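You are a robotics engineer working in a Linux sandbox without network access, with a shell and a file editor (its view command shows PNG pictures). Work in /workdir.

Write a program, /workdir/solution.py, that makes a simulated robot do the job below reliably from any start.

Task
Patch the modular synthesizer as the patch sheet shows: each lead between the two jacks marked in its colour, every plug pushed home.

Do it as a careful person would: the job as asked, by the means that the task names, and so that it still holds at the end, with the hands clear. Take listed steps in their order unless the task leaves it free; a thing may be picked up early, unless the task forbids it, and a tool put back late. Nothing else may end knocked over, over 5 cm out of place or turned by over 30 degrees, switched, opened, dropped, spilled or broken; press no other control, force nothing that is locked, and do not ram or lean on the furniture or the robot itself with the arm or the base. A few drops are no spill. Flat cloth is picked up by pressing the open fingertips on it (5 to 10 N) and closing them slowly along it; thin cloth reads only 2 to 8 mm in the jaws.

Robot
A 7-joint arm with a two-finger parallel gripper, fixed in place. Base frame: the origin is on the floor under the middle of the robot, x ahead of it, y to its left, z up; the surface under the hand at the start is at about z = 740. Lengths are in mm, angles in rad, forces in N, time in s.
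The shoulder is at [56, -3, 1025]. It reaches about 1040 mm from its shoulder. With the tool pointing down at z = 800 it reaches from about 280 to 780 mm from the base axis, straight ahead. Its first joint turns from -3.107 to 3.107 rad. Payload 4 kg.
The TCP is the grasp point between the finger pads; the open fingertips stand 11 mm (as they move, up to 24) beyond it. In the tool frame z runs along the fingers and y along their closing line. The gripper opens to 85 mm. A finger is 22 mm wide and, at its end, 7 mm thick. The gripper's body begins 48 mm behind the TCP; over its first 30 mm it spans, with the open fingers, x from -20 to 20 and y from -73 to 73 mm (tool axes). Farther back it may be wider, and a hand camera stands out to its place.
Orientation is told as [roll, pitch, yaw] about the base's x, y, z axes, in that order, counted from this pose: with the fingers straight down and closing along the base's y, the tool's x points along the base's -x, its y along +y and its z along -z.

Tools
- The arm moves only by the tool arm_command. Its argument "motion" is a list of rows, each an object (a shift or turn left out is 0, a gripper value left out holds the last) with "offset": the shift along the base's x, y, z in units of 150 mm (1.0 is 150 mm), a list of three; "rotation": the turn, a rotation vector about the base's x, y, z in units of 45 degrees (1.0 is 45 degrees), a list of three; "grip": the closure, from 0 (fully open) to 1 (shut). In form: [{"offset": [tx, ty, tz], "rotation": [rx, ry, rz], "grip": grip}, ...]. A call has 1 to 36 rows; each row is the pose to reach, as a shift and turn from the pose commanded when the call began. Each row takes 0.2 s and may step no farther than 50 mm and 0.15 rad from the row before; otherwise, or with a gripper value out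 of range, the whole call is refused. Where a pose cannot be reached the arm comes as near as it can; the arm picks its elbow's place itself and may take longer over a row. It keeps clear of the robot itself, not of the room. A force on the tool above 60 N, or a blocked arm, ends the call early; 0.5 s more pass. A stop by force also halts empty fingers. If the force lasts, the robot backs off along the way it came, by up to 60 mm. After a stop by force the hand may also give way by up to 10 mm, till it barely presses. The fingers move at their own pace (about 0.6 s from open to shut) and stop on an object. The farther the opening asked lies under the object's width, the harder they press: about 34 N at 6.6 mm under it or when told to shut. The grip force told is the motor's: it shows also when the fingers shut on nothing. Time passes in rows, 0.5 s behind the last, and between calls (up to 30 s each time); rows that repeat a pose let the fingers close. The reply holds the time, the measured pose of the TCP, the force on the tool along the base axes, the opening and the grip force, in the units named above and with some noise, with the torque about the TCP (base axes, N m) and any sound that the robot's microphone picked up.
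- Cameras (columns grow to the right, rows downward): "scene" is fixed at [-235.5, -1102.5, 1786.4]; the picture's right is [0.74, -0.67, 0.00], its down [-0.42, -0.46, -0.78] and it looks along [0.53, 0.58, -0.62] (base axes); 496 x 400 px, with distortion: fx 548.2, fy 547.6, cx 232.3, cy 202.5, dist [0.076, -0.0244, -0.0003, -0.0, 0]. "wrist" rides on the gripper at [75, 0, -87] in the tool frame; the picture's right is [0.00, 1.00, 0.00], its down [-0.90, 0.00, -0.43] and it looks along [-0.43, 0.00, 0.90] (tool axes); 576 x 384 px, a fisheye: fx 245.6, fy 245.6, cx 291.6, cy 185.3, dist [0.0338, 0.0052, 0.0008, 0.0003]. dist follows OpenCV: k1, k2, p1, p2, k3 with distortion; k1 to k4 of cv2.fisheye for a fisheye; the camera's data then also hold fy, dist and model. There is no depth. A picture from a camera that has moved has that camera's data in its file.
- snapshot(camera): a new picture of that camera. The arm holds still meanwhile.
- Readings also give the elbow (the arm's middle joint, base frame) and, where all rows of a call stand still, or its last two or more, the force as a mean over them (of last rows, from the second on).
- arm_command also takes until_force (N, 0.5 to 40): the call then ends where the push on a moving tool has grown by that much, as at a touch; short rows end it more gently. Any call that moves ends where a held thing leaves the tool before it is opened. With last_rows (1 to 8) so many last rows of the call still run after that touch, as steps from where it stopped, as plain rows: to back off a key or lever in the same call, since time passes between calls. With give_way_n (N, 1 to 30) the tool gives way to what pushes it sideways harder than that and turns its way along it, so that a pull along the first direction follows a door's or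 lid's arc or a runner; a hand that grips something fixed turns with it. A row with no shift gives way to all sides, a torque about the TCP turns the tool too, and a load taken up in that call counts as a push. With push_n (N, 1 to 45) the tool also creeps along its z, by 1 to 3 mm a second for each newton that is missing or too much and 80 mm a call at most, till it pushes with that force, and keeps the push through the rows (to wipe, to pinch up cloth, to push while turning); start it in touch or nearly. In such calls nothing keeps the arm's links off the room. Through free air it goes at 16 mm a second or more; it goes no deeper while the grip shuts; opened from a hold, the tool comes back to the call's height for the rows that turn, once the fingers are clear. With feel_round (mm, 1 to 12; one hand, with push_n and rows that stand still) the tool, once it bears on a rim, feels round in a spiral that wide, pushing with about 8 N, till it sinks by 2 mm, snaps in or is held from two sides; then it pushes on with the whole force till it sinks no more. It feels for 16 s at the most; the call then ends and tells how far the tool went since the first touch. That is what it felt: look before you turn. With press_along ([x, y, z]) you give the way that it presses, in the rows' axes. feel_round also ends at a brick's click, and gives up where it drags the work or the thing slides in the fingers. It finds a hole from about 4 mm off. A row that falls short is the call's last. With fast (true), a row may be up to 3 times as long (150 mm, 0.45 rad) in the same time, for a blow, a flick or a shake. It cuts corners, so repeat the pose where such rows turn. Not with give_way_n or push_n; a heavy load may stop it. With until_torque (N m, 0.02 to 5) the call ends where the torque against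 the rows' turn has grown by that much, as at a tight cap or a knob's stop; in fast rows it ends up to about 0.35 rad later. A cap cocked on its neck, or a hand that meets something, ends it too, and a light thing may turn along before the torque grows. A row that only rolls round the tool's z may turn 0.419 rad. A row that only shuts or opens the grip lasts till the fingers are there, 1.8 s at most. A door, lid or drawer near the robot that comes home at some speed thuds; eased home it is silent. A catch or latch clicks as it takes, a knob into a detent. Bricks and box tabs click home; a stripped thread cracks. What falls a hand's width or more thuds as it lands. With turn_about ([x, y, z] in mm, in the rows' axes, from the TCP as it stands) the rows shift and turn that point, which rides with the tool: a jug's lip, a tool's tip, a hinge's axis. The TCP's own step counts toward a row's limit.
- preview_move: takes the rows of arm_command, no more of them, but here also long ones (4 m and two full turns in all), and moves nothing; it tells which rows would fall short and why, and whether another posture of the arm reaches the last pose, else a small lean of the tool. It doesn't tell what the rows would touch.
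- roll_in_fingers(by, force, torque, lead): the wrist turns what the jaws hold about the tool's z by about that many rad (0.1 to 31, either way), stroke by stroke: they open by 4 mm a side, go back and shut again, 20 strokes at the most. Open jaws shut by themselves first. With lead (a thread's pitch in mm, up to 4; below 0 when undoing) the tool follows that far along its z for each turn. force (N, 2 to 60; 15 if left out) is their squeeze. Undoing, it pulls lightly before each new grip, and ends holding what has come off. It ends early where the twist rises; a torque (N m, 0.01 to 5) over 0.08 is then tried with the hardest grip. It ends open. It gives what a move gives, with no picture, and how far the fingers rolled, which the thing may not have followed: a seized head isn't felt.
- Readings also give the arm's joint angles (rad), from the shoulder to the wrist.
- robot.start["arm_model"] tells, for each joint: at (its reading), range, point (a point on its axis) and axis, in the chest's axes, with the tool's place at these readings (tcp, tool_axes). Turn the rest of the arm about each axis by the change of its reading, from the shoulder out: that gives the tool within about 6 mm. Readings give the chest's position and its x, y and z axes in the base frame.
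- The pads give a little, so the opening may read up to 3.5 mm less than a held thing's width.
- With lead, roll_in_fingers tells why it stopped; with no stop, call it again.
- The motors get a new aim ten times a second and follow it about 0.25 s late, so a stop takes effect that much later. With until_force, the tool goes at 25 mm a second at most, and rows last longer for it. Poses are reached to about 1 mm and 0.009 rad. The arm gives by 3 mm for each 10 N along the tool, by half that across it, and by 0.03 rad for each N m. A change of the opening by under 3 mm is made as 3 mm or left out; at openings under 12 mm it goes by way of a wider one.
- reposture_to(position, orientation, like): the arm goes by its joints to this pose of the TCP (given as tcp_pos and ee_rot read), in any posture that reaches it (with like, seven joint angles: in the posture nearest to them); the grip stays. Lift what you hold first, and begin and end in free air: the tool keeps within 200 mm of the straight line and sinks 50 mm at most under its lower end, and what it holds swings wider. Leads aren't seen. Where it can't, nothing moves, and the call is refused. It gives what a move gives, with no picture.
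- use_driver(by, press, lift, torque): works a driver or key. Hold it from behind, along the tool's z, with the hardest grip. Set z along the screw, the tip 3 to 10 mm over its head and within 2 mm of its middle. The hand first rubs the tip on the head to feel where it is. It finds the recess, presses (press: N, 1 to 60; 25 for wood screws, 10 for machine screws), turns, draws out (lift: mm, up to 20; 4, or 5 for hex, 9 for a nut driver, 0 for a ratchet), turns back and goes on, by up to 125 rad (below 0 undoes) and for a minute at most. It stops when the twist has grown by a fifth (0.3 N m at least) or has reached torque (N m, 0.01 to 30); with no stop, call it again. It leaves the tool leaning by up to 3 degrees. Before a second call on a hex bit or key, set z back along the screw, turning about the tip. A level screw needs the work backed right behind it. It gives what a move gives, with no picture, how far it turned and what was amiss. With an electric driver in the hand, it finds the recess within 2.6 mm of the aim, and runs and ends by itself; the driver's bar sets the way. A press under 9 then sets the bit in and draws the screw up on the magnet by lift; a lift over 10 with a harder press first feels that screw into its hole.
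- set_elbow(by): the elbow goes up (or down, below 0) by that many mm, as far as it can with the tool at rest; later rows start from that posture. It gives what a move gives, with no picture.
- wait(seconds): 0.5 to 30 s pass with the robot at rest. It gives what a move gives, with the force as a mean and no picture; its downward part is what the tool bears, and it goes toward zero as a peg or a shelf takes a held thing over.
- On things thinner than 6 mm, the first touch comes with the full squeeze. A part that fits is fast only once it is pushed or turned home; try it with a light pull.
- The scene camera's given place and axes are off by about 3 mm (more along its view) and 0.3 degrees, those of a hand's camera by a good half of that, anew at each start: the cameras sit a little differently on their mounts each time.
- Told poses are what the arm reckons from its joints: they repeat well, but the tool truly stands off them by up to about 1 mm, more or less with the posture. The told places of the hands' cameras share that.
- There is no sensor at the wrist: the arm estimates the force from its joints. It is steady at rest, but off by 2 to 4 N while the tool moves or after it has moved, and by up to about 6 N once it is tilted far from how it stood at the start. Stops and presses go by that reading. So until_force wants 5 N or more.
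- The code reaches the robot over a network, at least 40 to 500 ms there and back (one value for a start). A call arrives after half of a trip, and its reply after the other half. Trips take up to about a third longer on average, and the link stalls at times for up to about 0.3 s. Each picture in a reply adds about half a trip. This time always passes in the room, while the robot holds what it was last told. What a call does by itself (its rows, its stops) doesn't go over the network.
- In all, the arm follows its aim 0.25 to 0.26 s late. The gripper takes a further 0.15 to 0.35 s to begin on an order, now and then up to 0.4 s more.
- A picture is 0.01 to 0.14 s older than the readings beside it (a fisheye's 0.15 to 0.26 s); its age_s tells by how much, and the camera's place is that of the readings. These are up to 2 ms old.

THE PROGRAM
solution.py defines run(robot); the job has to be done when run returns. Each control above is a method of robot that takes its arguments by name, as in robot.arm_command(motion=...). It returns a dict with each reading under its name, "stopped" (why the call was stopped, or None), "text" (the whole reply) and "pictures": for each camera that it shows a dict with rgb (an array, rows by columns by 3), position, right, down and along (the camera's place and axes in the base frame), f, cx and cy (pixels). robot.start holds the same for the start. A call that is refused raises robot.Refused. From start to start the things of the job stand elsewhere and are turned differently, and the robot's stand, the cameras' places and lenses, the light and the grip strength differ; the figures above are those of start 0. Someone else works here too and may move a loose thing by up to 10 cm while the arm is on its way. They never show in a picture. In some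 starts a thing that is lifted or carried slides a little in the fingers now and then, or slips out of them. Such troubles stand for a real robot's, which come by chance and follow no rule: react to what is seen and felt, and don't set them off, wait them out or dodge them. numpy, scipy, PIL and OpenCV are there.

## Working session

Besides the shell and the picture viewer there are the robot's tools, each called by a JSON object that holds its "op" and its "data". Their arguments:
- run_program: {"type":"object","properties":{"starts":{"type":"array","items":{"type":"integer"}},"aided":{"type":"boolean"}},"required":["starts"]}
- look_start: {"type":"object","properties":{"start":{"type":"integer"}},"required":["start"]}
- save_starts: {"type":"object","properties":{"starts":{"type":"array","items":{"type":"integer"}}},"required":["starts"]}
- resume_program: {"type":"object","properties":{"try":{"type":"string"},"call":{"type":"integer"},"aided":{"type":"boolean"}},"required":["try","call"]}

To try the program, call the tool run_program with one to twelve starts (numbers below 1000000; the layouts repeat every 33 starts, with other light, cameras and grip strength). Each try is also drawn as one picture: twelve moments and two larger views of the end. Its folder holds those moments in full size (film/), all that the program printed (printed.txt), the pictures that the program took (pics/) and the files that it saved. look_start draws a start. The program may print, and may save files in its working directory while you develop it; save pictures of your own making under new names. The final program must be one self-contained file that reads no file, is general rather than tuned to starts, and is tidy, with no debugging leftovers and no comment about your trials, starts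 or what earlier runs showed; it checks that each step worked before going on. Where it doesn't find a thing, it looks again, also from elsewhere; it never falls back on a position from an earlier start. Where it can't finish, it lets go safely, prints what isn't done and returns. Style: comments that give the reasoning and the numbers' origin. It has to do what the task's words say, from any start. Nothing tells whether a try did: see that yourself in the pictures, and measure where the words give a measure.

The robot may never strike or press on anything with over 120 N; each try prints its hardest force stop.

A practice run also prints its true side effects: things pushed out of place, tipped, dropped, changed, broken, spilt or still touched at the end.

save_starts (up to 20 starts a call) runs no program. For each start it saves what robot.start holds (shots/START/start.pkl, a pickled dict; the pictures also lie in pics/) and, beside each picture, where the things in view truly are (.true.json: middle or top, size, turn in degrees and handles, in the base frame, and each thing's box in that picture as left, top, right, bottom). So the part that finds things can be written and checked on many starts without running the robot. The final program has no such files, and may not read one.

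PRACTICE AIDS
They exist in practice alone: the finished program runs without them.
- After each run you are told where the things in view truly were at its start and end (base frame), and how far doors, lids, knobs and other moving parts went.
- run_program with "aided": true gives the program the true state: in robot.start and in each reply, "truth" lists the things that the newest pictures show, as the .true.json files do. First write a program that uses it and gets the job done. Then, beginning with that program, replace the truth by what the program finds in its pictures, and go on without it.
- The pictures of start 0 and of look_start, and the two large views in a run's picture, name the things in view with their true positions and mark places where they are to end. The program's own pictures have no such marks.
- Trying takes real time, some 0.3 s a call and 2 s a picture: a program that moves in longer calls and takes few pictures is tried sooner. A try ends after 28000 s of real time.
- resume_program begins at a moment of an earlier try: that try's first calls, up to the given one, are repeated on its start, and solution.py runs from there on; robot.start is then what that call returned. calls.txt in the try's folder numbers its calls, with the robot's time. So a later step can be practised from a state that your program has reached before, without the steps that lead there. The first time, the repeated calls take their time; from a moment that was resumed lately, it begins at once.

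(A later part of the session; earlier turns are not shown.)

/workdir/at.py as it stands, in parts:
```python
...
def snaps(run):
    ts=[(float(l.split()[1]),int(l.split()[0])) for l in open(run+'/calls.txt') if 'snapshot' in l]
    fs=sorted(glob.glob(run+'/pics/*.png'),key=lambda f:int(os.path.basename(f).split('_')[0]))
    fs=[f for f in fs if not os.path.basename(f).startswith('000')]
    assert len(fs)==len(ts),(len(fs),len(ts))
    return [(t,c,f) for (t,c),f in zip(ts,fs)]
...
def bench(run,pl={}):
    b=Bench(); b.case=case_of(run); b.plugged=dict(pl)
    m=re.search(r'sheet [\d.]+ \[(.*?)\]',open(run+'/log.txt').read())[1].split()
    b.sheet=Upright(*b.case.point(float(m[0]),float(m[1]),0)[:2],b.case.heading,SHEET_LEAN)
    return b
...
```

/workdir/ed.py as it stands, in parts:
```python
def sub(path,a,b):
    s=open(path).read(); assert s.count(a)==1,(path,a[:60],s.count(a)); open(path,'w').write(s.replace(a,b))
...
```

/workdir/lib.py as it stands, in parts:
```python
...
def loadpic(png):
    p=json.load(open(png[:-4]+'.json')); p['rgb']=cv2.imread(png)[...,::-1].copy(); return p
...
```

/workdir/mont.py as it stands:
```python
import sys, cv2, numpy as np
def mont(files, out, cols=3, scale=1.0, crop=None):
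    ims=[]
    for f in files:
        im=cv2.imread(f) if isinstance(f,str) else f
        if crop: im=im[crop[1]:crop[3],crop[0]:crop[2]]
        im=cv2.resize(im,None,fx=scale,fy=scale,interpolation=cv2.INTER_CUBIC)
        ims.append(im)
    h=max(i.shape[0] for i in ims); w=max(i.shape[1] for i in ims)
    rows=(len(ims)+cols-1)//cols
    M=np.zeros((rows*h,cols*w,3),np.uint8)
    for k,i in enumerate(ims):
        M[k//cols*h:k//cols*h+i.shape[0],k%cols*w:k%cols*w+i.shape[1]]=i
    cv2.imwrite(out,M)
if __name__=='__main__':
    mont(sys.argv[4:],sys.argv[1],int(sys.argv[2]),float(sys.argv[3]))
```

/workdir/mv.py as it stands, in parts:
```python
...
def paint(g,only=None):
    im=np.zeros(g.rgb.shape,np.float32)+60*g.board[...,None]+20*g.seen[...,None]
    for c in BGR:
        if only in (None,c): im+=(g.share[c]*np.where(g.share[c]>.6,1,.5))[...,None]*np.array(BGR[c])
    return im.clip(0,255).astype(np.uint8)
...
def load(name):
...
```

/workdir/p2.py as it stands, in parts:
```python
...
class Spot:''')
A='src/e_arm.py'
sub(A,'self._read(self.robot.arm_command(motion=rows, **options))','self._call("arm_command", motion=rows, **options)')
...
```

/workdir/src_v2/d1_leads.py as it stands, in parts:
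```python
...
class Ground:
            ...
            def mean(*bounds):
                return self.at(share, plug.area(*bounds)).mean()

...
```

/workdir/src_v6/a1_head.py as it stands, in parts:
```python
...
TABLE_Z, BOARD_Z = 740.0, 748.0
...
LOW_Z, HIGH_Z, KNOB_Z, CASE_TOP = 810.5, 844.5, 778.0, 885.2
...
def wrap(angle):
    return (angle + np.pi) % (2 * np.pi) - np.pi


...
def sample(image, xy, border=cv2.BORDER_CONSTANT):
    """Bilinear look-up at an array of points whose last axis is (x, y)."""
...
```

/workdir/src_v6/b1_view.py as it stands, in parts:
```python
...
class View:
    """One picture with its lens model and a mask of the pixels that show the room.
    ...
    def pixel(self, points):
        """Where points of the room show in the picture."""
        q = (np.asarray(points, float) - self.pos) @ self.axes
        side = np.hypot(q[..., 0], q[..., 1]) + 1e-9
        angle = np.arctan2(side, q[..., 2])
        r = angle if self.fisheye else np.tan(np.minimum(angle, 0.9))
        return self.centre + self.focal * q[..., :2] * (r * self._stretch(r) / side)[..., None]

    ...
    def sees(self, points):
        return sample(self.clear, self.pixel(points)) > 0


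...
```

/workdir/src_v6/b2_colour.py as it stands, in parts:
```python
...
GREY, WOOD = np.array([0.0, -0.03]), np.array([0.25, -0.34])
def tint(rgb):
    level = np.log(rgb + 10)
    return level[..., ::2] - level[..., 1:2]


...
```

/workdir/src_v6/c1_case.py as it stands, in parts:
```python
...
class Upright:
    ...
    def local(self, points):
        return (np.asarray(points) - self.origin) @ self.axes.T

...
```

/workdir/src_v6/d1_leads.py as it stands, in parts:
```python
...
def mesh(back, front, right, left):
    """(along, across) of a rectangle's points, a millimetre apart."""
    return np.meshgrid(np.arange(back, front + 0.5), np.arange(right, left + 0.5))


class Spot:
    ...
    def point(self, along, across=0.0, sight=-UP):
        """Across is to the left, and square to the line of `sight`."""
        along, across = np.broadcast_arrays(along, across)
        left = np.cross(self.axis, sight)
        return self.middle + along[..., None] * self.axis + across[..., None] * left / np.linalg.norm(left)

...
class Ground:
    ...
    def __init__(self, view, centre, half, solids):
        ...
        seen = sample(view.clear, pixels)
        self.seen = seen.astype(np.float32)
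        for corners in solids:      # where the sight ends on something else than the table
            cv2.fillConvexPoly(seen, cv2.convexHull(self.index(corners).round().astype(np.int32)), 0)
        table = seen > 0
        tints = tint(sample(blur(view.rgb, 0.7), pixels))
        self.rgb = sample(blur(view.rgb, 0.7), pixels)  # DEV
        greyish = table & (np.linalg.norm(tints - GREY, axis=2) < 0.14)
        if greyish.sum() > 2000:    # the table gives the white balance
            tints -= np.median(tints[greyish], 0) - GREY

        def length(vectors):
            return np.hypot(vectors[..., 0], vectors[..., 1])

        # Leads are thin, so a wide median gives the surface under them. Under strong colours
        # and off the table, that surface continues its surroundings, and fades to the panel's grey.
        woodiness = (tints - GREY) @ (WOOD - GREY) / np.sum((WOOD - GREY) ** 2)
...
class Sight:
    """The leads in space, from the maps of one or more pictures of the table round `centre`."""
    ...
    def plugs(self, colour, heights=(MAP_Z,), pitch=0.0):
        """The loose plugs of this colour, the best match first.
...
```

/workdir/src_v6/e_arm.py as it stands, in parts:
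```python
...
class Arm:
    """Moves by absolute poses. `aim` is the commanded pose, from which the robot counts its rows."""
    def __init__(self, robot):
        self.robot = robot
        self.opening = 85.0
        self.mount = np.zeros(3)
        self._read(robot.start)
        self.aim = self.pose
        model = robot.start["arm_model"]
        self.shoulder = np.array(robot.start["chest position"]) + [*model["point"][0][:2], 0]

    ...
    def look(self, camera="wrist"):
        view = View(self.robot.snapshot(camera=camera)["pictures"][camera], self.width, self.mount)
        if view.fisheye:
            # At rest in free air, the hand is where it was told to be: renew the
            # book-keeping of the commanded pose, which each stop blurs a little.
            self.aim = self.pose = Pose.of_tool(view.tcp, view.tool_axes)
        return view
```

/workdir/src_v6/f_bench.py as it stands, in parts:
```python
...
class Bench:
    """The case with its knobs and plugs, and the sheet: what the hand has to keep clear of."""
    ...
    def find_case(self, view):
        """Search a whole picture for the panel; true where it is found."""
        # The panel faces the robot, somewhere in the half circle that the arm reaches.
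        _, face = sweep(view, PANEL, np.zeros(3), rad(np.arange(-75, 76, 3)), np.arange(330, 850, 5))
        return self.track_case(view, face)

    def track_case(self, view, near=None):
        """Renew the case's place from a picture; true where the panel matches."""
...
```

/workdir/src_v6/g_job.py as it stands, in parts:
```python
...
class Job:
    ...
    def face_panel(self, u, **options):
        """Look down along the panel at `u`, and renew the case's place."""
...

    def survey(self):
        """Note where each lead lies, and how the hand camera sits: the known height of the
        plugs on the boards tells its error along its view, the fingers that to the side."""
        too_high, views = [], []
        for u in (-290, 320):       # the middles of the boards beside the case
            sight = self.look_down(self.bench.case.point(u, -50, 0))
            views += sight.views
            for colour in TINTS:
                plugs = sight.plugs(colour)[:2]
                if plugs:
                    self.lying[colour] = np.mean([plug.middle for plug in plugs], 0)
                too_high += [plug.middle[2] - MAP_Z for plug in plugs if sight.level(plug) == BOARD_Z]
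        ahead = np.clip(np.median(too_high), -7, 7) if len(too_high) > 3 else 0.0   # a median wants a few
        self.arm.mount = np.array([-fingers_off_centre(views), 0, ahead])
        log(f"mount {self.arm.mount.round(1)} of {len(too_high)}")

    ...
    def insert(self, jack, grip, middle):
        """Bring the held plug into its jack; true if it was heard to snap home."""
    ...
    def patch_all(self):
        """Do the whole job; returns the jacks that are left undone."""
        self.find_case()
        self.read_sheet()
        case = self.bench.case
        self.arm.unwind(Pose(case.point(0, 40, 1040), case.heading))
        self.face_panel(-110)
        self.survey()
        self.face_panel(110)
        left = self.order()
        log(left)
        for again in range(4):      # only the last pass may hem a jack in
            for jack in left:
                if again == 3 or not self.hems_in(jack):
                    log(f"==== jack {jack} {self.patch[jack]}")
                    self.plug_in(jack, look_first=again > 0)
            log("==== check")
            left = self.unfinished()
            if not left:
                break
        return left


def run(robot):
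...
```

View /workdir/v/end27.png

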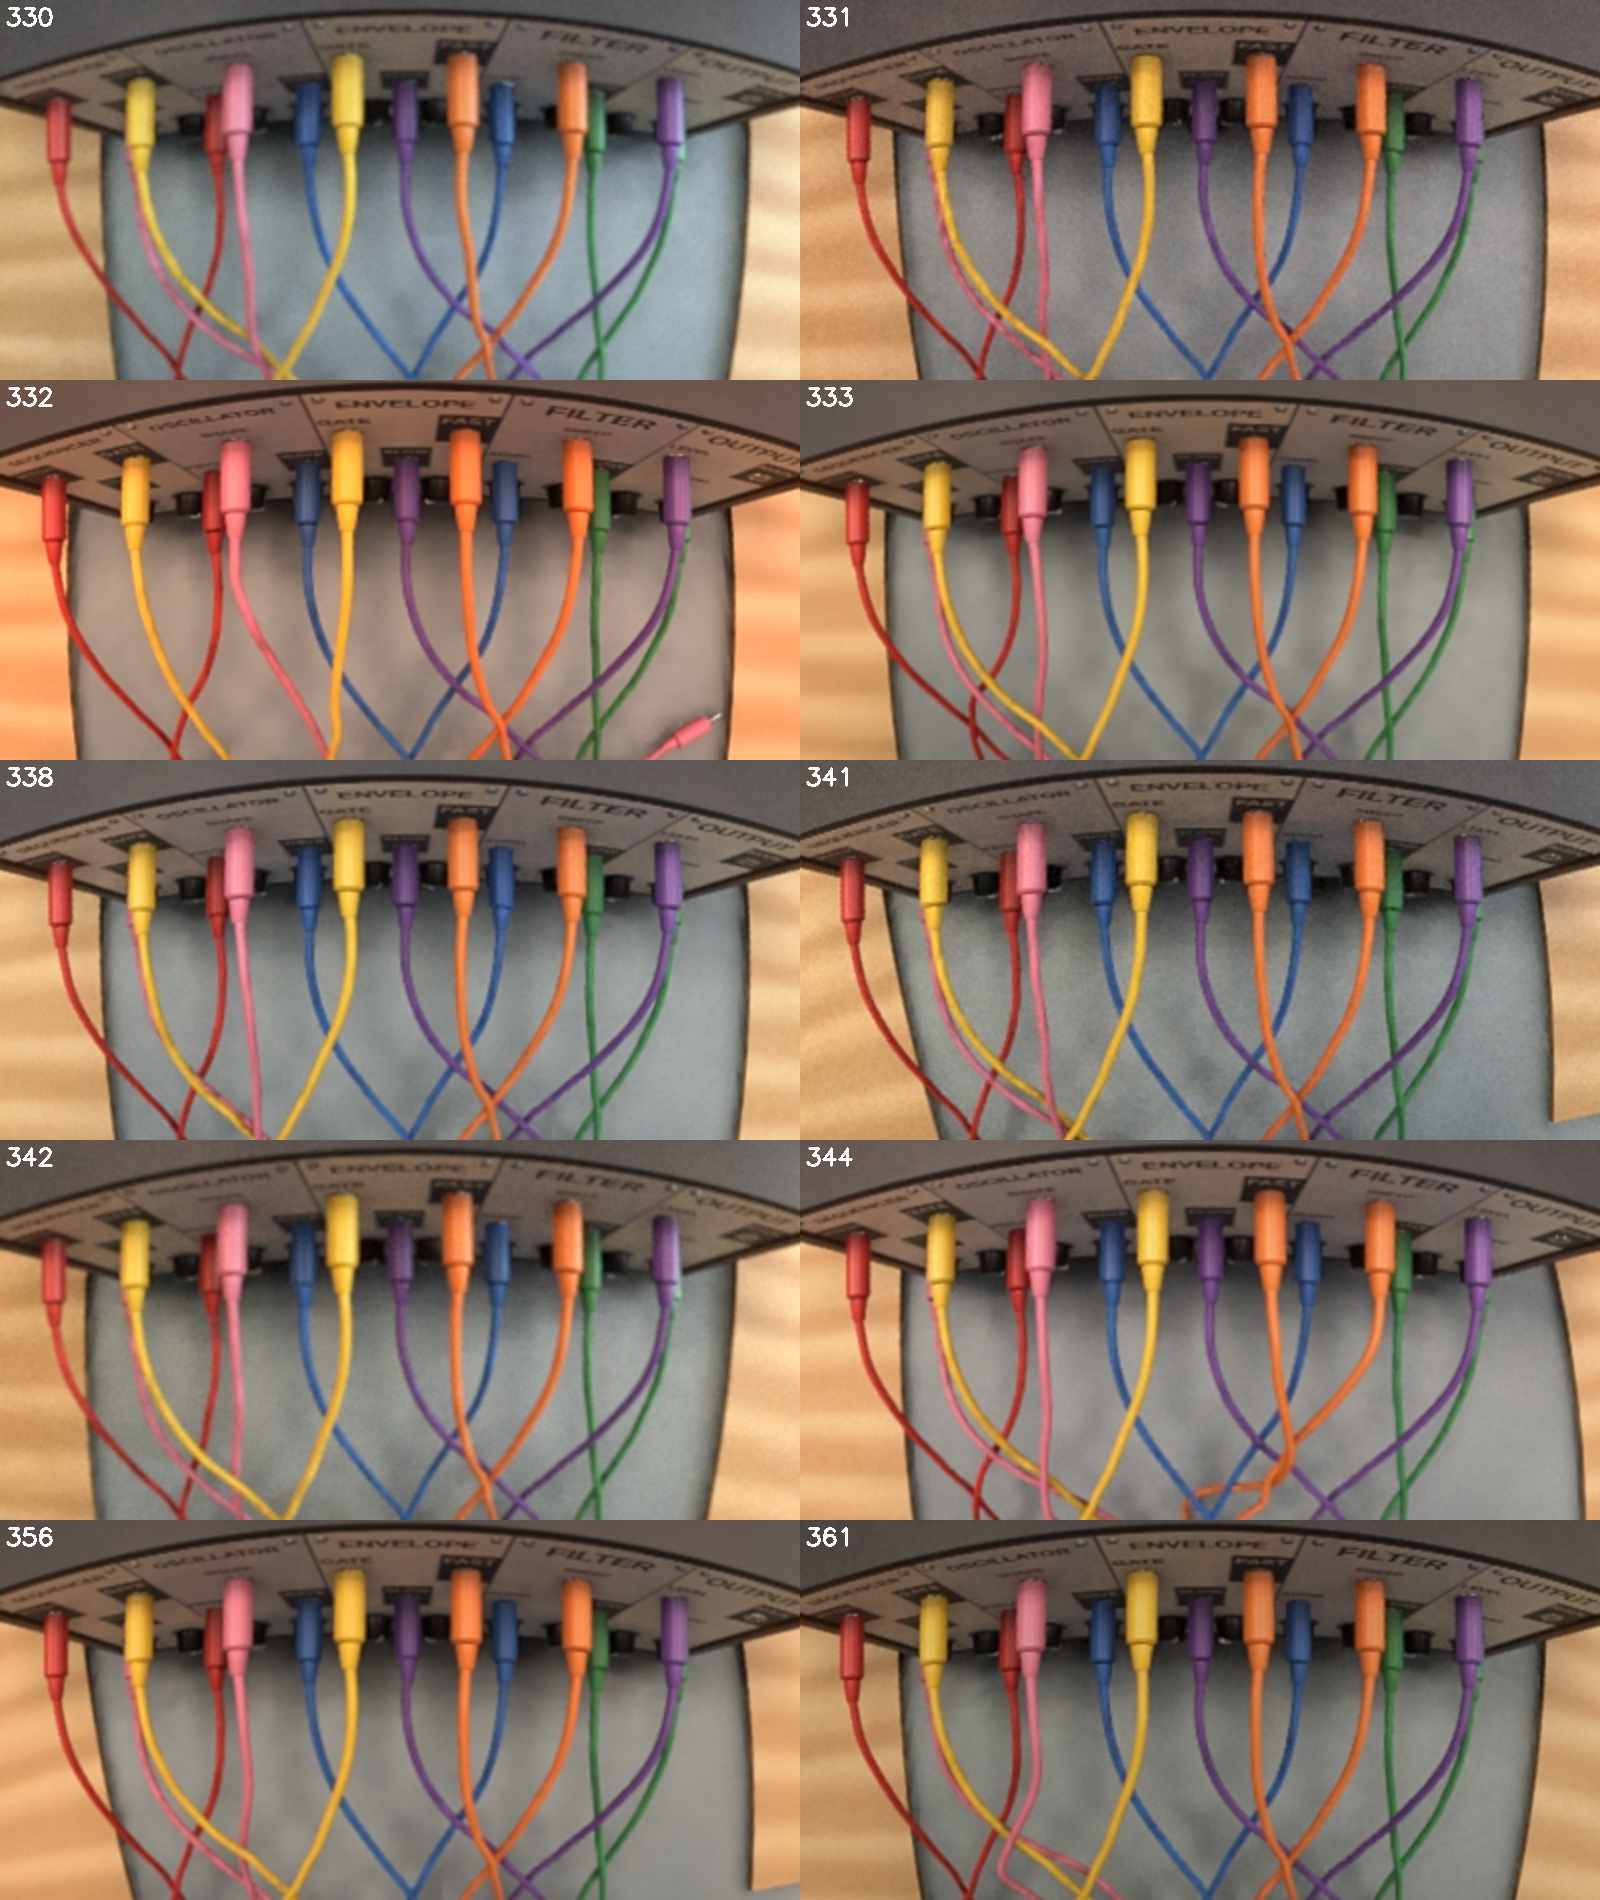

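```bash
cd /workdir; python3 - <<'E'
import glob,cv2,numpy as np,os
rows=[]
for r in sorted(glob.glob('runs/027_*')):
    fs=sorted(glob.glob(r+'/pics/*_wrist.png'),key=lambda f:int(os.path.basename(f).split('_')[0]))[-3:]
    ims=[cv2.imread(f) for f in fs]
    im=cv2.resize(np.hstack([ims[0][10:130,200:380],ims[2][10:130,200:380]]),None,fx=2.2,fy=2.2,interpolation=cv2.INTER_CUBIC)
    cv2.putText(im,r[-3:],(5,25),0,0.8,(255,255,255),2); rows.append(im)
cv2.imwrite('v/end27b.png',np.vstack([np.hstack(rows[i:i+2]) for i in range(0,10,2)]))
E
cat runs/027_start332/printed.txt; cat src/b2_colour.py; grep -n "TINTS =" -A6 solution.py
```

```text
pink lead, jack 2 from the left: the pink plug is not where it was seen
pink lead, jack 2 from the left: the pink plug is not where it was seen
pink lead, jack 2 from the left: the pink plug is not where it was seen
pink lead, jack 2 from the left: a finger came down on something
pink lead, jack 2 from the left: a finger came down on something
pink lead, jack 2 from the left: no room for the fingers at the jack
All 14 plugs are home.
# ---- Colours ------------------------------------------------------------------
# Tints are (log R/G, log B/G), measured on the things themselves in the shade.
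TINTS = {"red": (1.0, -0.16), "pink": (0.54, 0.03), "yellow": (0.23, -0.95), "blue": (-0.31, 0.40),
         "orange": (0.62, -0.60), "purple": (0.37, 0.46), "green": (-0.46, -0.44)}
GREY, WOOD = np.array([0.0, -0.03]), np.array([0.25, -0.34])


def tint(rgb):
    level = np.log(rgb + 10)
    return level[..., ::2] - level[..., 1:2]


def off_colour(tints, colour):
    """Distance of tints from a lead's colour, which gloss may pale to about 60 %."""
    way = TINTS[colour] - GREY
    depth = np.clip((tints - GREY) @ way / (way @ way), 0.6, 1.4)
    return np.linalg.norm(tints - GREY - depth[..., None] * way, axis=-1)


192:TINTS = {"red": (1.0, -0.16), "pink": (0.54, 0.03), "yellow": (0.23, -0.95), "blue": (-0.31, 0.40),
193-         "orange": (0.62, -0.60), "purple": (0.37, 0.46), "green": (-0.46, -0.44)}
194-GREY, WOOD = np.array([0.0, -0.03]), np.array([0.25, -0.34])
195-
196-
197-def tint(rgb):
198-    level = np.log(rgb + 10)
```

View /workdir/v/end27b.png

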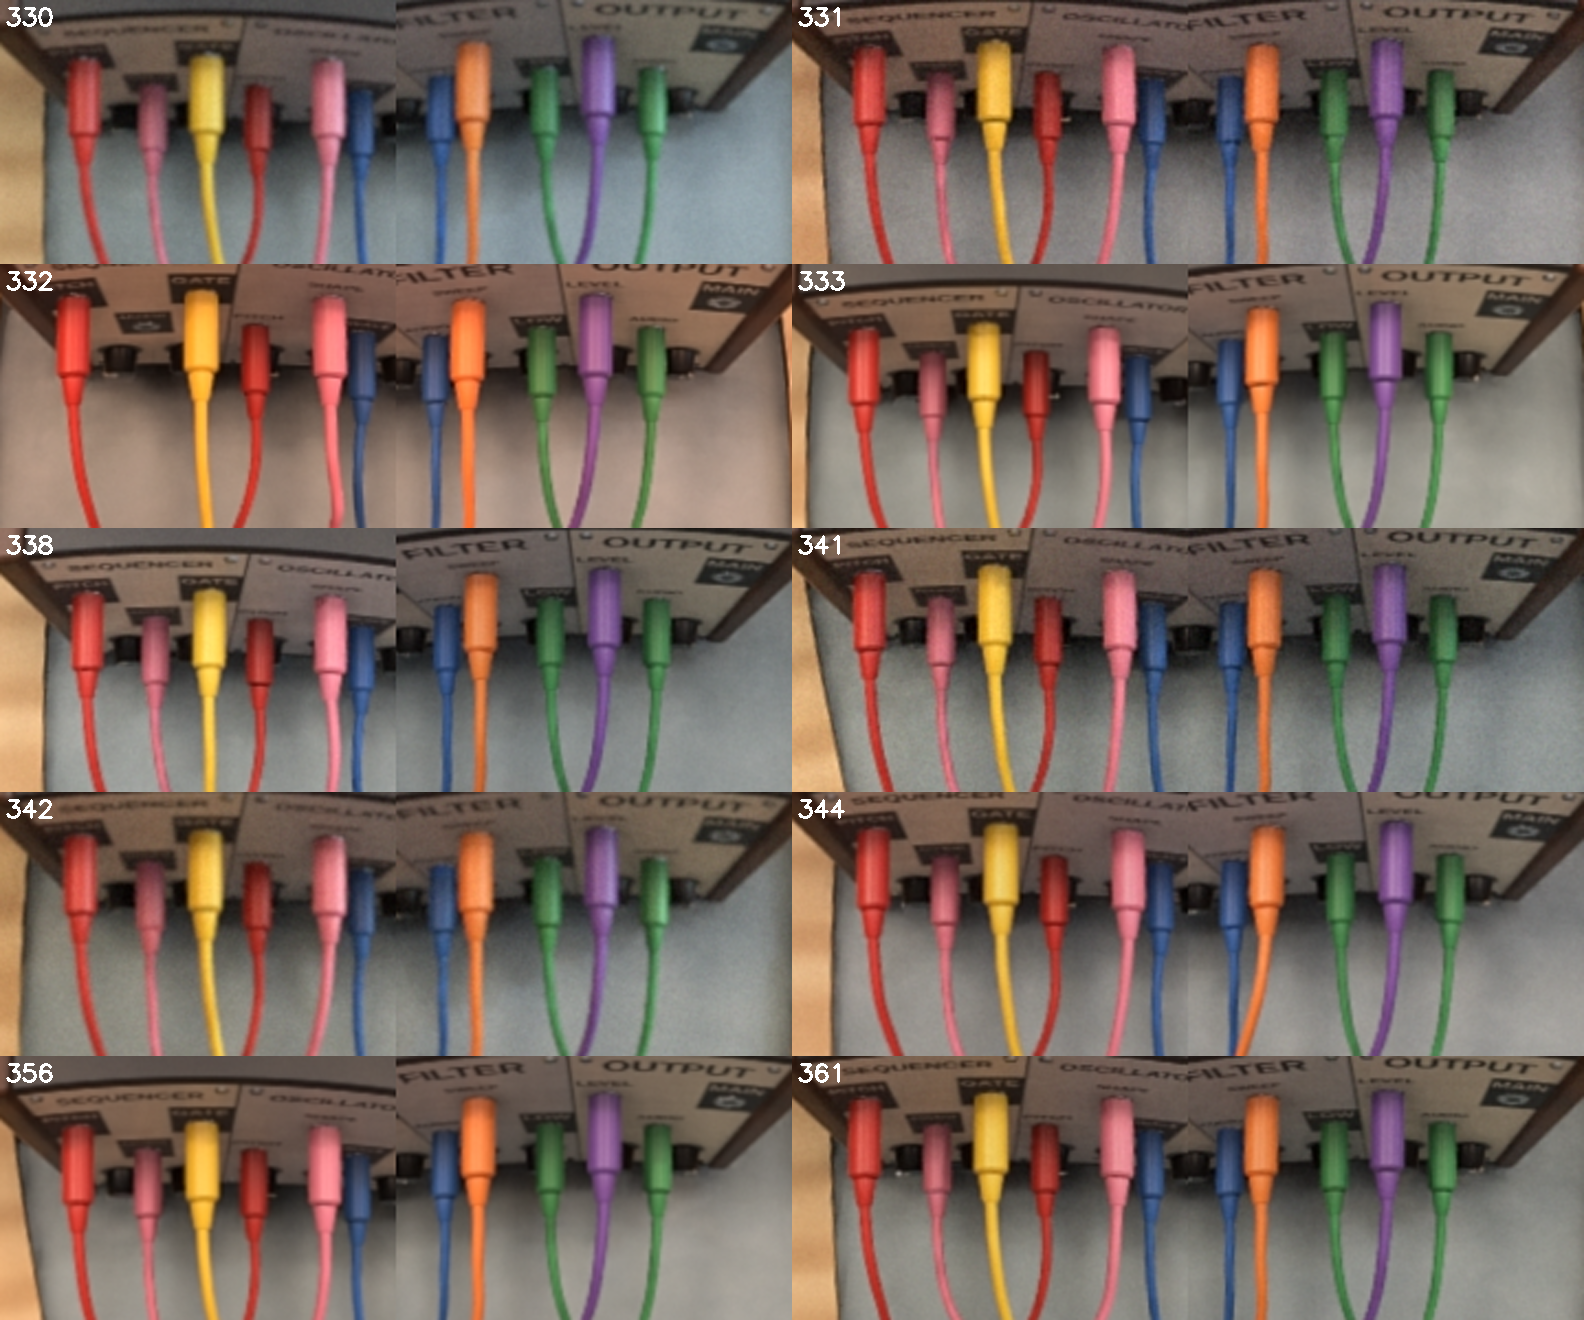

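View /workdir/runs/027_start332/film.png

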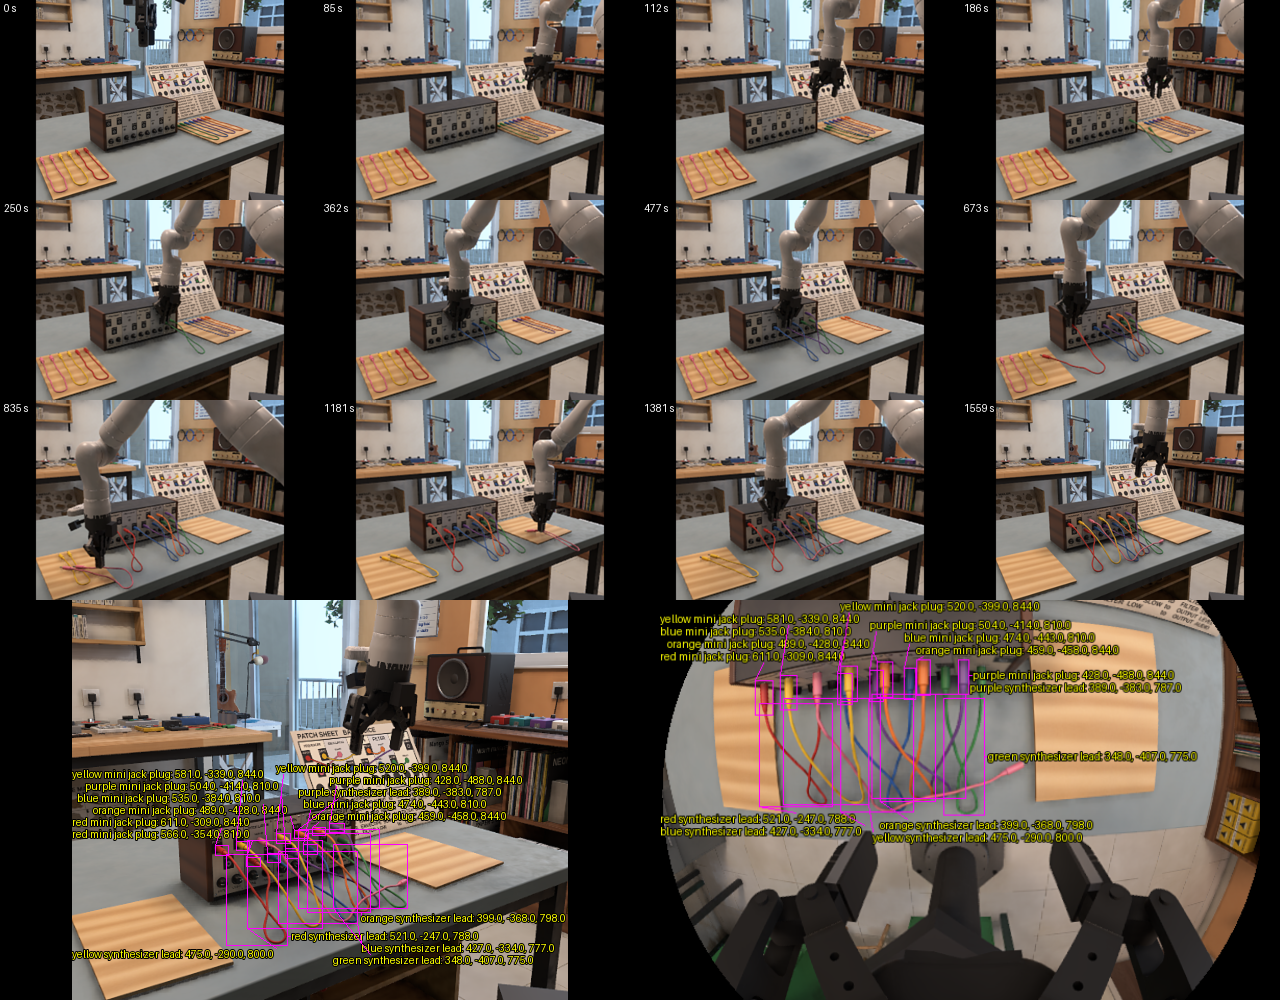

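```bash
cd /workdir; cp solution.py solution_v6_final.py; cat src/b1_view.py src/c2_sheet.py; cat lib.py; grep -n "def case_of" -A8 pl.py; grep -n "\.rgb" src/*.py | cut -c1-170
```

```text
# ---- Pictures ---------------------------------------------------------------
class View:
    """One picture with its lens model and a mask of the pixels that show the room.

    `mount` is how far the hand camera sits off its told place, in its own axes."""

    def __init__(self, picture, opening=85.0, mount=(0, 0, 0)):
        self.rgb = np.asarray(picture["rgb"], np.float32)
        self.pos = np.array(picture["position"], float)
        axes = np.array([picture["right"], picture["down"], picture["along"]], float).T
        u, _, vt = np.linalg.svd(axes)
        self.axes = u @ vt
        self.focal = np.array([picture["f"], picture.get("fy", picture["f"])])
        self.centre = np.array([picture["cx"], picture["cy"]])
        self.fisheye = picture.get("model") == "fisheye"
        # The scene lens's tangential terms stay under 0.2 px and are left out.
        dist = np.array(picture.get("dist", np.zeros(5)), float)
        self.radial = dist[:4] if self.fisheye else np.array([dist[0], dist[1], dist[4], 0])
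        self.grey = np.log(self.rgb.mean(2) + 12)       # a logarithm ignores the light's strength; 12 damps grain
        rows, cols = self.grey.shape
        self.grid = np.dstack(np.meshgrid(np.arange(cols), np.arange(rows))).astype(float)
        self.clear = np.ones((rows, cols), np.uint8)
        if self.fisheye:        # leave out the dark rim of its image circle, and the fingers
            self.clear[np.linalg.norm(self.grid - self.centre, axis=2) > 1.1 * self.focal[0]] = 0
            self.tool_axes = self.axes @ CAMERA_AXES.T
            self.tcp = self.pos - self.tool_axes @ CAMERA_AT
            self.pos += self.axes @ mount
            for corners in finger_parts(opening):
                outline = self.pixel(self.tcp + corners @ self.tool_axes.T)
                cv2.fillConvexPoly(self.clear, cv2.convexHull(outline.round().astype(np.int32)), 0)
            self.clear = cv2.erode(self.clear, np.ones((7, 7), np.uint8))

    def _stretch(self, r):
        k, r2 = self.radial, r * r
        return 1 + r2 * (k[0] + r2 * (k[1] + r2 * (k[2] + r2 * k[3])))

    def pixel(self, points):
        """Where points of the room show in the picture."""
        q = (np.asarray(points, float) - self.pos) @ self.axes
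        side = np.hypot(q[..., 0], q[..., 1]) + 1e-9
        angle = np.arctan2(side, q[..., 2])
        r = angle if self.fisheye else np.tan(np.minimum(angle, 0.9))
        return self.centre + self.focal * q[..., :2] * (r * self._stretch(r) / side)[..., None]

    def ray(self, pixels):
        """The lines of sight of pixels; the lens model is inverted by iteration."""
        flat = (np.asarray(pixels, float) - self.centre) / self.focal
        seen = np.linalg.norm(flat, axis=-1) + 1e-9
        r = seen
        for _ in range(6):
            r = seen / self._stretch(r)
        angle = r if self.fisheye else np.arctan(r)
        q = np.concatenate([flat * (np.sin(angle) / seen)[..., None], np.cos(angle)[..., None]], -1)
        return q @ self.axes.T

    def sees(self, points):
        return sample(self.clear, self.pixel(points)) > 0


def fingers_off_centre(views):
    """How far to the right the middle between the wide open fingers shows.

    The hand is symmetric, and a median over several pictures blurs all else."""
    view, grey = views[0], np.median([view.grey for view in views], 0)
    y, z = np.meshgrid(np.arange(30, 65, 0.25), np.arange(-14.0, 9))    # round a fingertip's front face

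    def likeness(shift):
        faces = (np.dstack([np.full_like(y, 11), shift + side * y, z]) for side in (-1, 1))
        left, right = (np.gradient(blur(sample(grey, view.pixel(view.tcp + face @ view.tool_axes.T)), 2), axis=1)
                       for face in faces)
        return np.corrcoef(left.ravel(), right.ravel())[0, 1]

    return max(np.arange(-6, 6.1, 0.25), key=likeness)      # three times the mount's stated error


# ---- The patch sheet --------------------------------------------------------------
# A 427 x 305 mm card that leans back by 30 degrees and shows the panel at 1.25 : 1.
SHEET_HALF, SHEET_TOP, SHEET_LEAN, SHEET_SCALE = 213.5, 1045.0, rad(30), 1.25


def on_sheet(u, z):
    """Where the sheet draws this point of the panel."""
    return SHEET_SCALE * u, 926.3 + SHEET_SCALE * (z - LOW_Z)


def draw_sheet():
    """The sheet's print without its colours, traced from a rectified picture."""
    sheet = Drawing(SHEET_HALF, TABLE_Z, SHEET_TOP, 0.9)
    sheet.box(-59, 1029, 137, 6.5, 0.62)
    sheet.box(0, 934, 201, 81.5, 0.35)
    for module in range(-2, 3):
        sheet.box(80 * module, 934, 39.5, 79.5, 0.9 if module % 2 else 1.0)
        sheet.box(80 * module, 1001.6, 27, 4, 0.68)
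        for side in (-15, 15):
            sheet.disc(*on_sheet(64 * module + side, KNOB_Z), 12, 0.25)
    for k in JACKS:
        u, v = on_sheet(k * PITCH, jack_z(k))
        if k in OUTPUT_JACKS:
            sheet.box(u, v + 5.2, 13.2, 16.5, 0.3)
        sheet.disc(u, v, 8.3, 0.55)
    for line in range(7):
        for u, half_width in ((-176.5, 19), (-128, 23), (-38, 51), (44, 6), (124, 55)):
            sheet.box(u, 840.5 - 14.5 * line, half_width, 4.5, 0.55)
    return sheet


SHEET = draw_sheet()


def read_patch(view, sheet):
    """{jack: colour} from the sheet's dots, or None where they do not all read clearly."""
    def mean_tint(u, z):
        u, v = on_sheet(u, z)
        spot = sheet.point(u + np.array([0, 3.5, -3.5, 0, 0]), 0, v + np.array([0, 0, 0, 3.5, -3.5]))
        return tint(sample(view.rgb, view.pixel(spot))).mean(0) if view.sees(spot).all() else np.full(2, 9.0)

    # The paper gives the white balance, and each lead has just two ends.
    paper = np.median([mean_tint(64 * module, 790) for module in range(-2, 3)], 0)
    dots = np.array([mean_tint(k * PITCH, jack_z(k)) for k in JACKS]) - paper + GREY
    ends = list(TINTS) * 2
    misfit = np.column_stack([off_colour(dots, colour) for colour in ends])
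    rows, cols = linear_sum_assignment(misfit)
    # Neighbouring tints are about 0.5 apart: a dot must be within half of that, and fit no other colour better.
    if (misfit[rows, cols] > np.minimum(0.25, misfit[rows].min(1) + 0.05)).any():
        return None
    return {JACKS[row]: ends[col] for row, col in zip(rows, cols)}


import glob,pickle,json,time,os
exec(''.join(open(f).read() for f in sorted(glob.glob('/workdir/src/*.py'))))
def loadpic(png):
    p=json.load(open(png[:-4]+'.json')); p['rgb']=cv2.imread(png)[...,::-1].copy(); return p
def save(f,im): cv2.imwrite(f,np.ascontiguousarray(np.clip(im,0,255).astype(np.uint8)[...,::-1]) if im.ndim==3 else np.clip(im,0,255).astype(np.uint8))
from mont import mont
np.set_printoptions(suppress=True,precision=2,linewidth=200)
4:def case_of(run):
5-    c=[l for l in open(run+'/log.txt') if l.startswith('case')]
6-    m=re.findall(r'[-\d.]+',c[min(3,len(c)-1)])
7-    return Upright(float(m[1]),float(m[2]),rad(float(m[3])))
8-def pics(run):
9-    case=case_of(run); out=[]
10-    for f in sorted(glob.glob(run+'/pics/*_wrist.png'),key=lambda f:int(os.path.basename(f).split('_')[0])):
11-        p=json.load(open(f[:-4]+'.json'))
12-        axes=np.array([p['right'],p['down'],p['along']]).T@CAMERA_AXES.T
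src/b1_view.py:8:        self.rgb = np.asarray(picture["rgb"], np.float32)
src/b1_view.py:19:        self.grey = np.log(self.rgb.mean(2) + 12)       # a logarithm ignores the light's strength; 12 damps grain
src/c2_sheet.py:40:        return tint(sample(view.rgb, view.pixel(spot))).mean(0) if view.sees(spot).all() else np.full(2, 9.0)
src/d1_leads.py:19:    share = ((tint(sample(view.rgb, view.pixel(track))) - GREY) @ way).mean(1) / (way @ way)
src/d1_leads.py:67:        tints = tint(sample(blur(view.rgb, 0.7), pixels))
src/d1_leads.py:68:        self.rgb = sample(blur(view.rgb, 0.7), pixels)  # DEV
src/f_bench.py:48:        leads = np.linalg.norm(tint(blur(view.rgb, 1)) - GREY, axis=2) > 0.42
src/g_job.py:187:        barrel = tint(sample(view.rgb, view.pixel(ridge[outs > 14])))
```

```bash
cd /workdir; cat > t14.py <<'E'
from lib import *
from multiprocessing import Pool
cv2.setNumThreads(1)
def wrist(run): return sorted(glob.glob(run+'/pics/*_wrist.png'),key=lambda f:int(os.path.basename(f).split('_')[0]))
def bench_of(run):
    b=Bench(); b.find_case(View(loadpic(glob.glob(run+'/pics/000*scene.png')[0])))
    b.track_case(View(loadpic(wrist(run)[-2]))); return b
def one(run):
    b=bench_of(run); fs=wrist(run); T=[]; Pn=[]
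    for f in fs[1::4]+fs[-3:]:
        v=View(loadpic(f)); pts=b.case.point(*np.meshgrid(np.arange(-160,161,8.),np.arange(60,221,8.)),740.).reshape(-1,3); pts=pts[v.sees(pts)]
        if len(pts)>200: T.append(np.median(tint(sample(v.rgb,v.pixel(pts))),0))
    T=np.array(T); v=View(loadpic(fs[-2])); pts=b.case.point(*np.meshgrid(np.arange(-150,151,4.),[0.]),872.).reshape(-1,3)
    top=b.case.point(*np.meshgrid(np.arange(-150,151,4.),[-10.,-20]),CASE_TOP).reshape(-1,3)
    return '%s n%d table med %s sd %s min %s max %s last %s panel %s'%(run[5:],len(T),np.median(T,0),T.std(0),T.min(0),T.max(0),T[-2],np.median(tint(sample(v.rgb,v.pixel(pts))),0))
if __name__=='__main__':
  with Pool(2) as p:
    for s in p.imap(one,sorted(glob.glob('runs/027_*'))+sorted(glob.glob('runs/02[45]_*'))): print(s,flush=True)
E
time timeout 500 python3 t14.py
```

```text
027_start330 n25 table med [-0.09  0.03] sd [0.01 0.01] min [-0.11  0.02] max [-0.08  0.04] last [-0.08  0.03] panel [ 0.1  -0.09]
027_start331 n26 table med [ 0.01 -0.01] sd [0.01 0.  ] min [ 0.   -0.01] max [ 0.03 -0.  ] last [ 0.02 -0.01] panel [ 0.18 -0.13]
027_start332 n38 table med [ 0.13 -0.09] sd [0.01 0.  ] min [ 0.13 -0.1 ] max [ 0.14 -0.08] last [ 0.14 -0.09] panel [ 0.31 -0.2 ]
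027_start333 n27 table med [ 0.01 -0.06] sd [0.02 0.01] min [ 0.  -0.1] max [ 0.13 -0.05] last [ 0.02 -0.06] panel [ 0.19 -0.17]
027_start338 n23 table med [-0.04 -0.  ] sd [0.01 0.  ] min [-0.04 -0.01] max [-0.03  0.  ] last [-0.03 -0.01] panel [ 0.14 -0.11]
027_start341 n24 table med [-0.03 -0.02] sd [0.02 0.01] min [-0.04 -0.04] max [ 0.07 -0.01] last [-0.02 -0.02] panel [ 0.16 -0.12]
027_start342 n27 table med [-0.02 -0.03] sd [0.06 0.03] min [-0.03 -0.2 ] max [ 0.32 -0.02] last [-0.01 -0.03] panel [ 0.18 -0.18]
027_start344 n34 table med [ 0.01 -0.02] sd [0.08 0.05] min [ 0.01 -0.28] max [ 0.37 -0.02] last [ 0.02 -0.02] panel [ 0.18 -0.12]
027_start356 n26 table med [ 0.02 -0.05] sd [0.07 0.04] min [ 0.01 -0.26] max [ 0.4  -0.04] last [ 0.02 -0.05] panel [ 0.21 -0.15]
027_start361 n29 table med [-0.01 -0.04] sd [0. 0.] min [-0.02 -0.04] max [ 0.   -0.03] last [-0.   -0.04] panel [ 0.18 -0.16]
024_start202 n27 table med [-0.06 -0.01] sd [0.01 0.01] min [-0.07 -0.02] max [-0.03  0.  ] last [-0.05 -0.01] panel [ 0.16 -0.16]
024_start205 n28 table med [-0.01 -0.05] sd [0.02 0.  ] min [-0.02 -0.06] max [ 0.07 -0.04] last [-0.01 -0.05] panel [ 0.18 -0.18]
024_start208 n33 table med [-0.01 -0.03] sd [0. 0.] min [-0.02 -0.03] max [-0.01 -0.02] last [-0.01 -0.03] panel [ 0.17 -0.15]
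024_start213 n29 table med [-0.02 -0.02] sd [0. 0.] min [-0.02 -0.02] max [-0.01 -0.01] last [-0.01 -0.02] panel [ 0.16 -0.14]
024_start216 n26 table med [-0.03 -0.02] sd [0.01 0.01] min [-0.05 -0.03] max [-0.02 -0.01] last [-0.02 -0.02] panel [ 0.16 -0.16]
024_start219 n29 table med [-0.04 -0.04] sd [0.07 0.03] min [-0.05 -0.23] max [ 0.32 -0.03] last [-0.03 -0.04] panel [ 0.15 -0.16]
024_start221 n24 table med [-0.01 -0.02] sd [0. 0.] min [-0.01 -0.03] max [ 0.   -0.02] last [ 0.   -0.03] panel [ 0.17 -0.12]
024_start225 n46 table med [-0.01 -0.05] sd [0.02 0.  ] min [-0.02 -0.08] max [ 0.1  -0.05] last [-0.   -0.06] panel [ 0.18 -0.17]
025_start237 n27 table med [-0.04  0.01] sd [0.01 0.  ] min [-0.06  0.01] max [-0.03  0.02] last [-0.04  0.01] panel [ 0.14 -0.12]
025_start240 n28 table med [-0.02  0.01] sd [0.01 0.  ] min [-0.03  0.  ] max [-0.01  0.02] last [-0.01  0.01] panel [ 0.19 -0.14]
025_start241 n27 table med [-0.04  0.01] sd [0.09 0.05] min [-0.05 -0.28] max [0.42 0.01] last [-0.03  0.01] panel [ 0.16 -0.11]
025_start244 n225 table med [ 0.   -0.01] sd [0.03 0.01] min [-0.   -0.23] max [ 0.42 -0.  ] last [ 0.   -0.01] panel [ 0.16 -0.1 ]
025_start248 n26 table med [ 0.03 -0.05] sd [0.02 0.  ] min [ 0.02 -0.05] max [ 0.12 -0.04] last [ 0.04 -0.05] panel [ 0.24 -0.19]
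025_start250 n25 table med [ 0.02 -0.06] sd [0. 0.] min [ 0.02 -0.06] max [ 0.03 -0.06] last [ 0.03 -0.06] panel [ 0.2  -0.18]
025_start253 n24 table med [-0.01 -0.02] sd [0.01 0.  ] min [-0.02 -0.02] max [-0.   -0.01] last [-0.   -0.02] panel [ 0.19 -0.14]
025_start255 n28 table med [ 0.01 -0.04] sd [0.01 0.  ] min [-0.   -0.04] max [ 0.02 -0.03] last [ 0.01 -0.04] panel [ 0.18 -0.14]
025_start256 n24 table med [ 0.03 -0.04] sd [0.01 0.  ] min [ 0.02 -0.04] max [ 0.04 -0.03] last [ 0.04 -0.04] panel [ 0.22 -0.17]
025_start259 n29 table med [ 0.   -0.03] sd [0.01 0.  ] min [-0.01 -0.04] max [ 0.01 -0.02] last [ 0.01 -0.03] panel [ 0.17 -0.14]
025_start260 n26 table med [ 0.   -0.04] sd [0.07 0.04] min [-0.01 -0.22] max [ 0.37 -0.02] last [ 0.01 -0.04] panel [ 0.19 -0.15]
025_start261 n29 table med [ 0.01 -0.05] sd [0. 0.] min [ 0.   -0.05] max [ 0.02 -0.04] last [ 0.02 -0.05] panel [ 0.2  -0.15]
real	1m48.101s
user	3m3.285s
sys	0m6.111s
```

```bash
cd /workdir; cp -r src src_v6b; cat > /tmp/e3.py <<'E'
import sys; sys.path.insert(0,'/workdir')
from ed import *
G='src/g_job.py'; D='src/d1_leads.py'; V='src/b1_view.py'; A='src/e_arm.py'
sub(V,'''    `mount` is how far the hand camera sits off its told place, in its own axes."""

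    def __init__(self, picture, opening=85.0, mount=(0, 0, 0)):
        self.rgb = np.asarray(picture["rgb"], np.float32)
''','''    `mount` is how far the hand camera sits off its told place, in its own axes;
    `gains` take away its colour cast."""

    def __init__(self, picture, opening=85.0, mount=(0, 0, 0), gains=(1, 1, 1)):
        self.rgb = np.asarray(picture["rgb"], np.float32) * np.float32(gains)
''')
sub(A,'''        self.mount = np.zeros(3)
''','''        self.mount, self.gains = np.zeros(3), np.ones(3)
''')
sub(A,'''        view = View(self.robot.snapshot(camera=camera)["pictures"][camera], self.width, self.mount)
''','''        picture = self.robot.snapshot(camera=camera)["pictures"][camera]
        view = View(picture, self.width, self.mount, self.gains) if camera == "wrist" else View(picture)
''')
sub(D,'''# the table gives the white balance''','''# the table round about refines the white balance''')
sub(G,'''    def survey(self):''','''    def balance_white(self, view):
        """The table before the panel is grey: whatever else it shows is the cast of light and camera."""
        table = self.bench.case.point(*mesh(-160, 160, 60, 200), TABLE_Z)
        red, blue = np.median(tint(sample(view.rgb, view.pixel(table[view.sees(table)]))), 0) - GREY
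        self.arm.gains *= np.exp([-red, 0, -blue])
        log(f"gains {self.arm.gains}")

    def survey(self):''')
sub(G,'''        self.face_panel(-110)
''','''        self.balance_white(self.face_panel(-110))
''')
E
python3 /tmp/e3.py; ./mk.sh; python3 names.py; cat > t15.py <<'E'
from t14 import *
import sys
def setup(run):
    b=bench_of(run); fs=wrist(run); J=Job.__new__(Job); J.bench=b; J.arm=Arm.__new__(Arm); J.arm.gains=np.ones(3)
    def tilt(f):
        p=json.load(open(f[:-4]+'.json')); return p['position'][2]
    f=next(f for f in fs[1:] if abs(b.case.local(json.load(open(f[:-4]+'.json'))['position'])[0]+110)<15)
    v=View(loadpic(f)); t=b.case.point(*mesh(-160,160,60,200),TABLE_Z); J.seen=v.sees(t).mean()
    J.balance_white(v); return J,fs
if __name__=='__main__':
    run='runs/027_start332'; J,fs=setup(run); b=J.bench; print(J.arm.gains,J.seen)
    from at import snaps
    SN=snaps(run); P=[(t,f,b.case.local(json.load(open(f[:-4]+'.json'))['position'])) for t,c,f in SN]
    i=0; ims=[]
    b.sheet=None; b.plugged={k:'x' for k in (6,4,2,-2,5,0,3,1,-7,-4)}
    while i<len(P)-2:
        if all(abs(p[2][2]-1035)<6 for p in P[i:i+3]) and (P[i][0]>700 or P[i][0]<60) and P[i][0]<1330:
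            s='%.0f c%s'%(P[i][0],np.mean([p[2] for p in P[i:i+3]],0)[:2].round()); row=[]
            for g in ((1,1,1),J.arm.gains):
                V=[View(loadpic(p[1]),85,(0,0,0),g) for p in P[i:i+3]]
                c=np.mean([v.pos for v in V],0)+18*b.case.inward; S=Sight(V,b,np.append(c[:2],0)-50*b.case.inward,190)
                F=S.plugs('pink',np.arange(744,790,3.)); s+=' || '+' '.join('%s h%.0f p%.0f'%(b.case.local(p.middle).round(),np.degrees(wrap(p.heading-b.case.heading)),np.degrees(p.pitch)) for p in F)
                from mv import paint
                row.append(paint(S.grounds[1])[110:410,110:410])
            row.append(S.grounds[1].rgb[110:410,110:410,::-1].clip(0,255).astype(np.uint8)); ims.append(np.vstack(row))
            print(s,flush=True); i+=3
        else: i+=1
    pickle.dump(ims,open('v/ims.pkl','wb'))
E
time timeout 550 python3 t15.py
```

```text
unused LOG
unused run
long [7, 8]
[0.88 1.   1.06] 0.9853516272287399
35 c[-290.  -32.] || [-345.  -32.  758.] h-4 p-1 [-375.  -33.  758.] h-4 p-2 || [-345.  -32.  758.] h-4 p-1 [-375.  -33.  758.] h-4 p-2
54 c[320. -32.] ||  || 
749 c[-355.  -12.] || [-345.  -32.  757.] h-3 p-2 [-375.  -34.  757.] h-4 p-3 || [-345.  -32.  757.] h-3 p-2 [-375.  -33.  757.] h-4 p-4
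771 c[-357.  -11.] || [-344.  -32.  757.] h-3 p-2 [-375.  -34.  757.] h-4 p-1 || [-375.  -33.  757.] h-4 p-2 [-345.  -32.  757.] h-3 p-2
795 c[-367.   -7.] || [-375.  -34.  755.] h-4 p-2 [-344.  -32.  755.] h-4 p-2 || [-345.  -32.  755.] h-3 p-2 [-375.  -33.  755.] h-4 p-3
841 c[-290.  110.] || [-321.   69.  760.] h26 p5 [-287.   86.  762.] h46 p-2 || [-321.   69.  760.] h26 p5 [-287.   86.  761.] h46 p-3
872 c[-253.  135.] || [-254.  107.  758.] h47 p-4 [-321.   68.  759.] h22 p8 || [-254.  107.  758.] h47 p-4 [-321.   68.  759.] h22 p7
896 c[-287.  107.] || [-254.  107.  758.] h47 p-1 [-321.   69.  759.] h23 p8 || [-254.  107.  758.] h47 p-2 [-321.   69.  759.] h23 p7
927 c[-268.  157.] || [-271.  140.  760.] h50 p-1 [-245.  104.  758.] h50 p-3 || [-271.  140.  759.] h50 p-1 [-245.  104.  758.] h50 p-3
972 c[-204.  202.] || [-273.  128.  759.] h66 p-3 [-216.  116.  751.] h1 p-3 || [-273.  128.  759.] h66 p-2 [-216.  116.  750.] h1 p-3
1004 c[-188.  160.] || [-201.  129.  751.] h35 p-6 [-221.  151.  758.] h64 p-3 || [-201.  129.  751.] h35 p-6 [-221.  152.  758.] h64 p-4
1039 c[-35. 215.] || [-27. 205. 749.] h59 p3 || [-27. 205. 749.] h59 p3
1068 c[-27. 224.] || [-28. 205. 749.] h59 p0 || [-28. 205. 749.] h59 p0
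1103 c[ 68. 243.] || [ 69. 214. 749.] h71 p1 || [ 69. 214. 749.] h71 p1
1137 c[148. 231.] ||  || 
1187 c[289. 109.] || [296.  94. 757.] h-17 p2 || [296.  94. 757.] h-17 p1
1216 c[318. 160.] || [330. 132. 758.] h20 p-3 || [330. 132. 758.] h20 p-2
1240 c[330. 151.] || [332. 130. 758.] h13 p-1 || [332. 130. 758.] h13 p-1
1290 c[290. 109.] || [325. 109. 757.] h-21 p-1 [291.  91. 759.] h-43 p4 || [325. 109. 757.] h-21 p-1 [290.  91. 759.] h-43 p4
real	2m48.071s
user	2m43.738s
sys	0m1.868s
```

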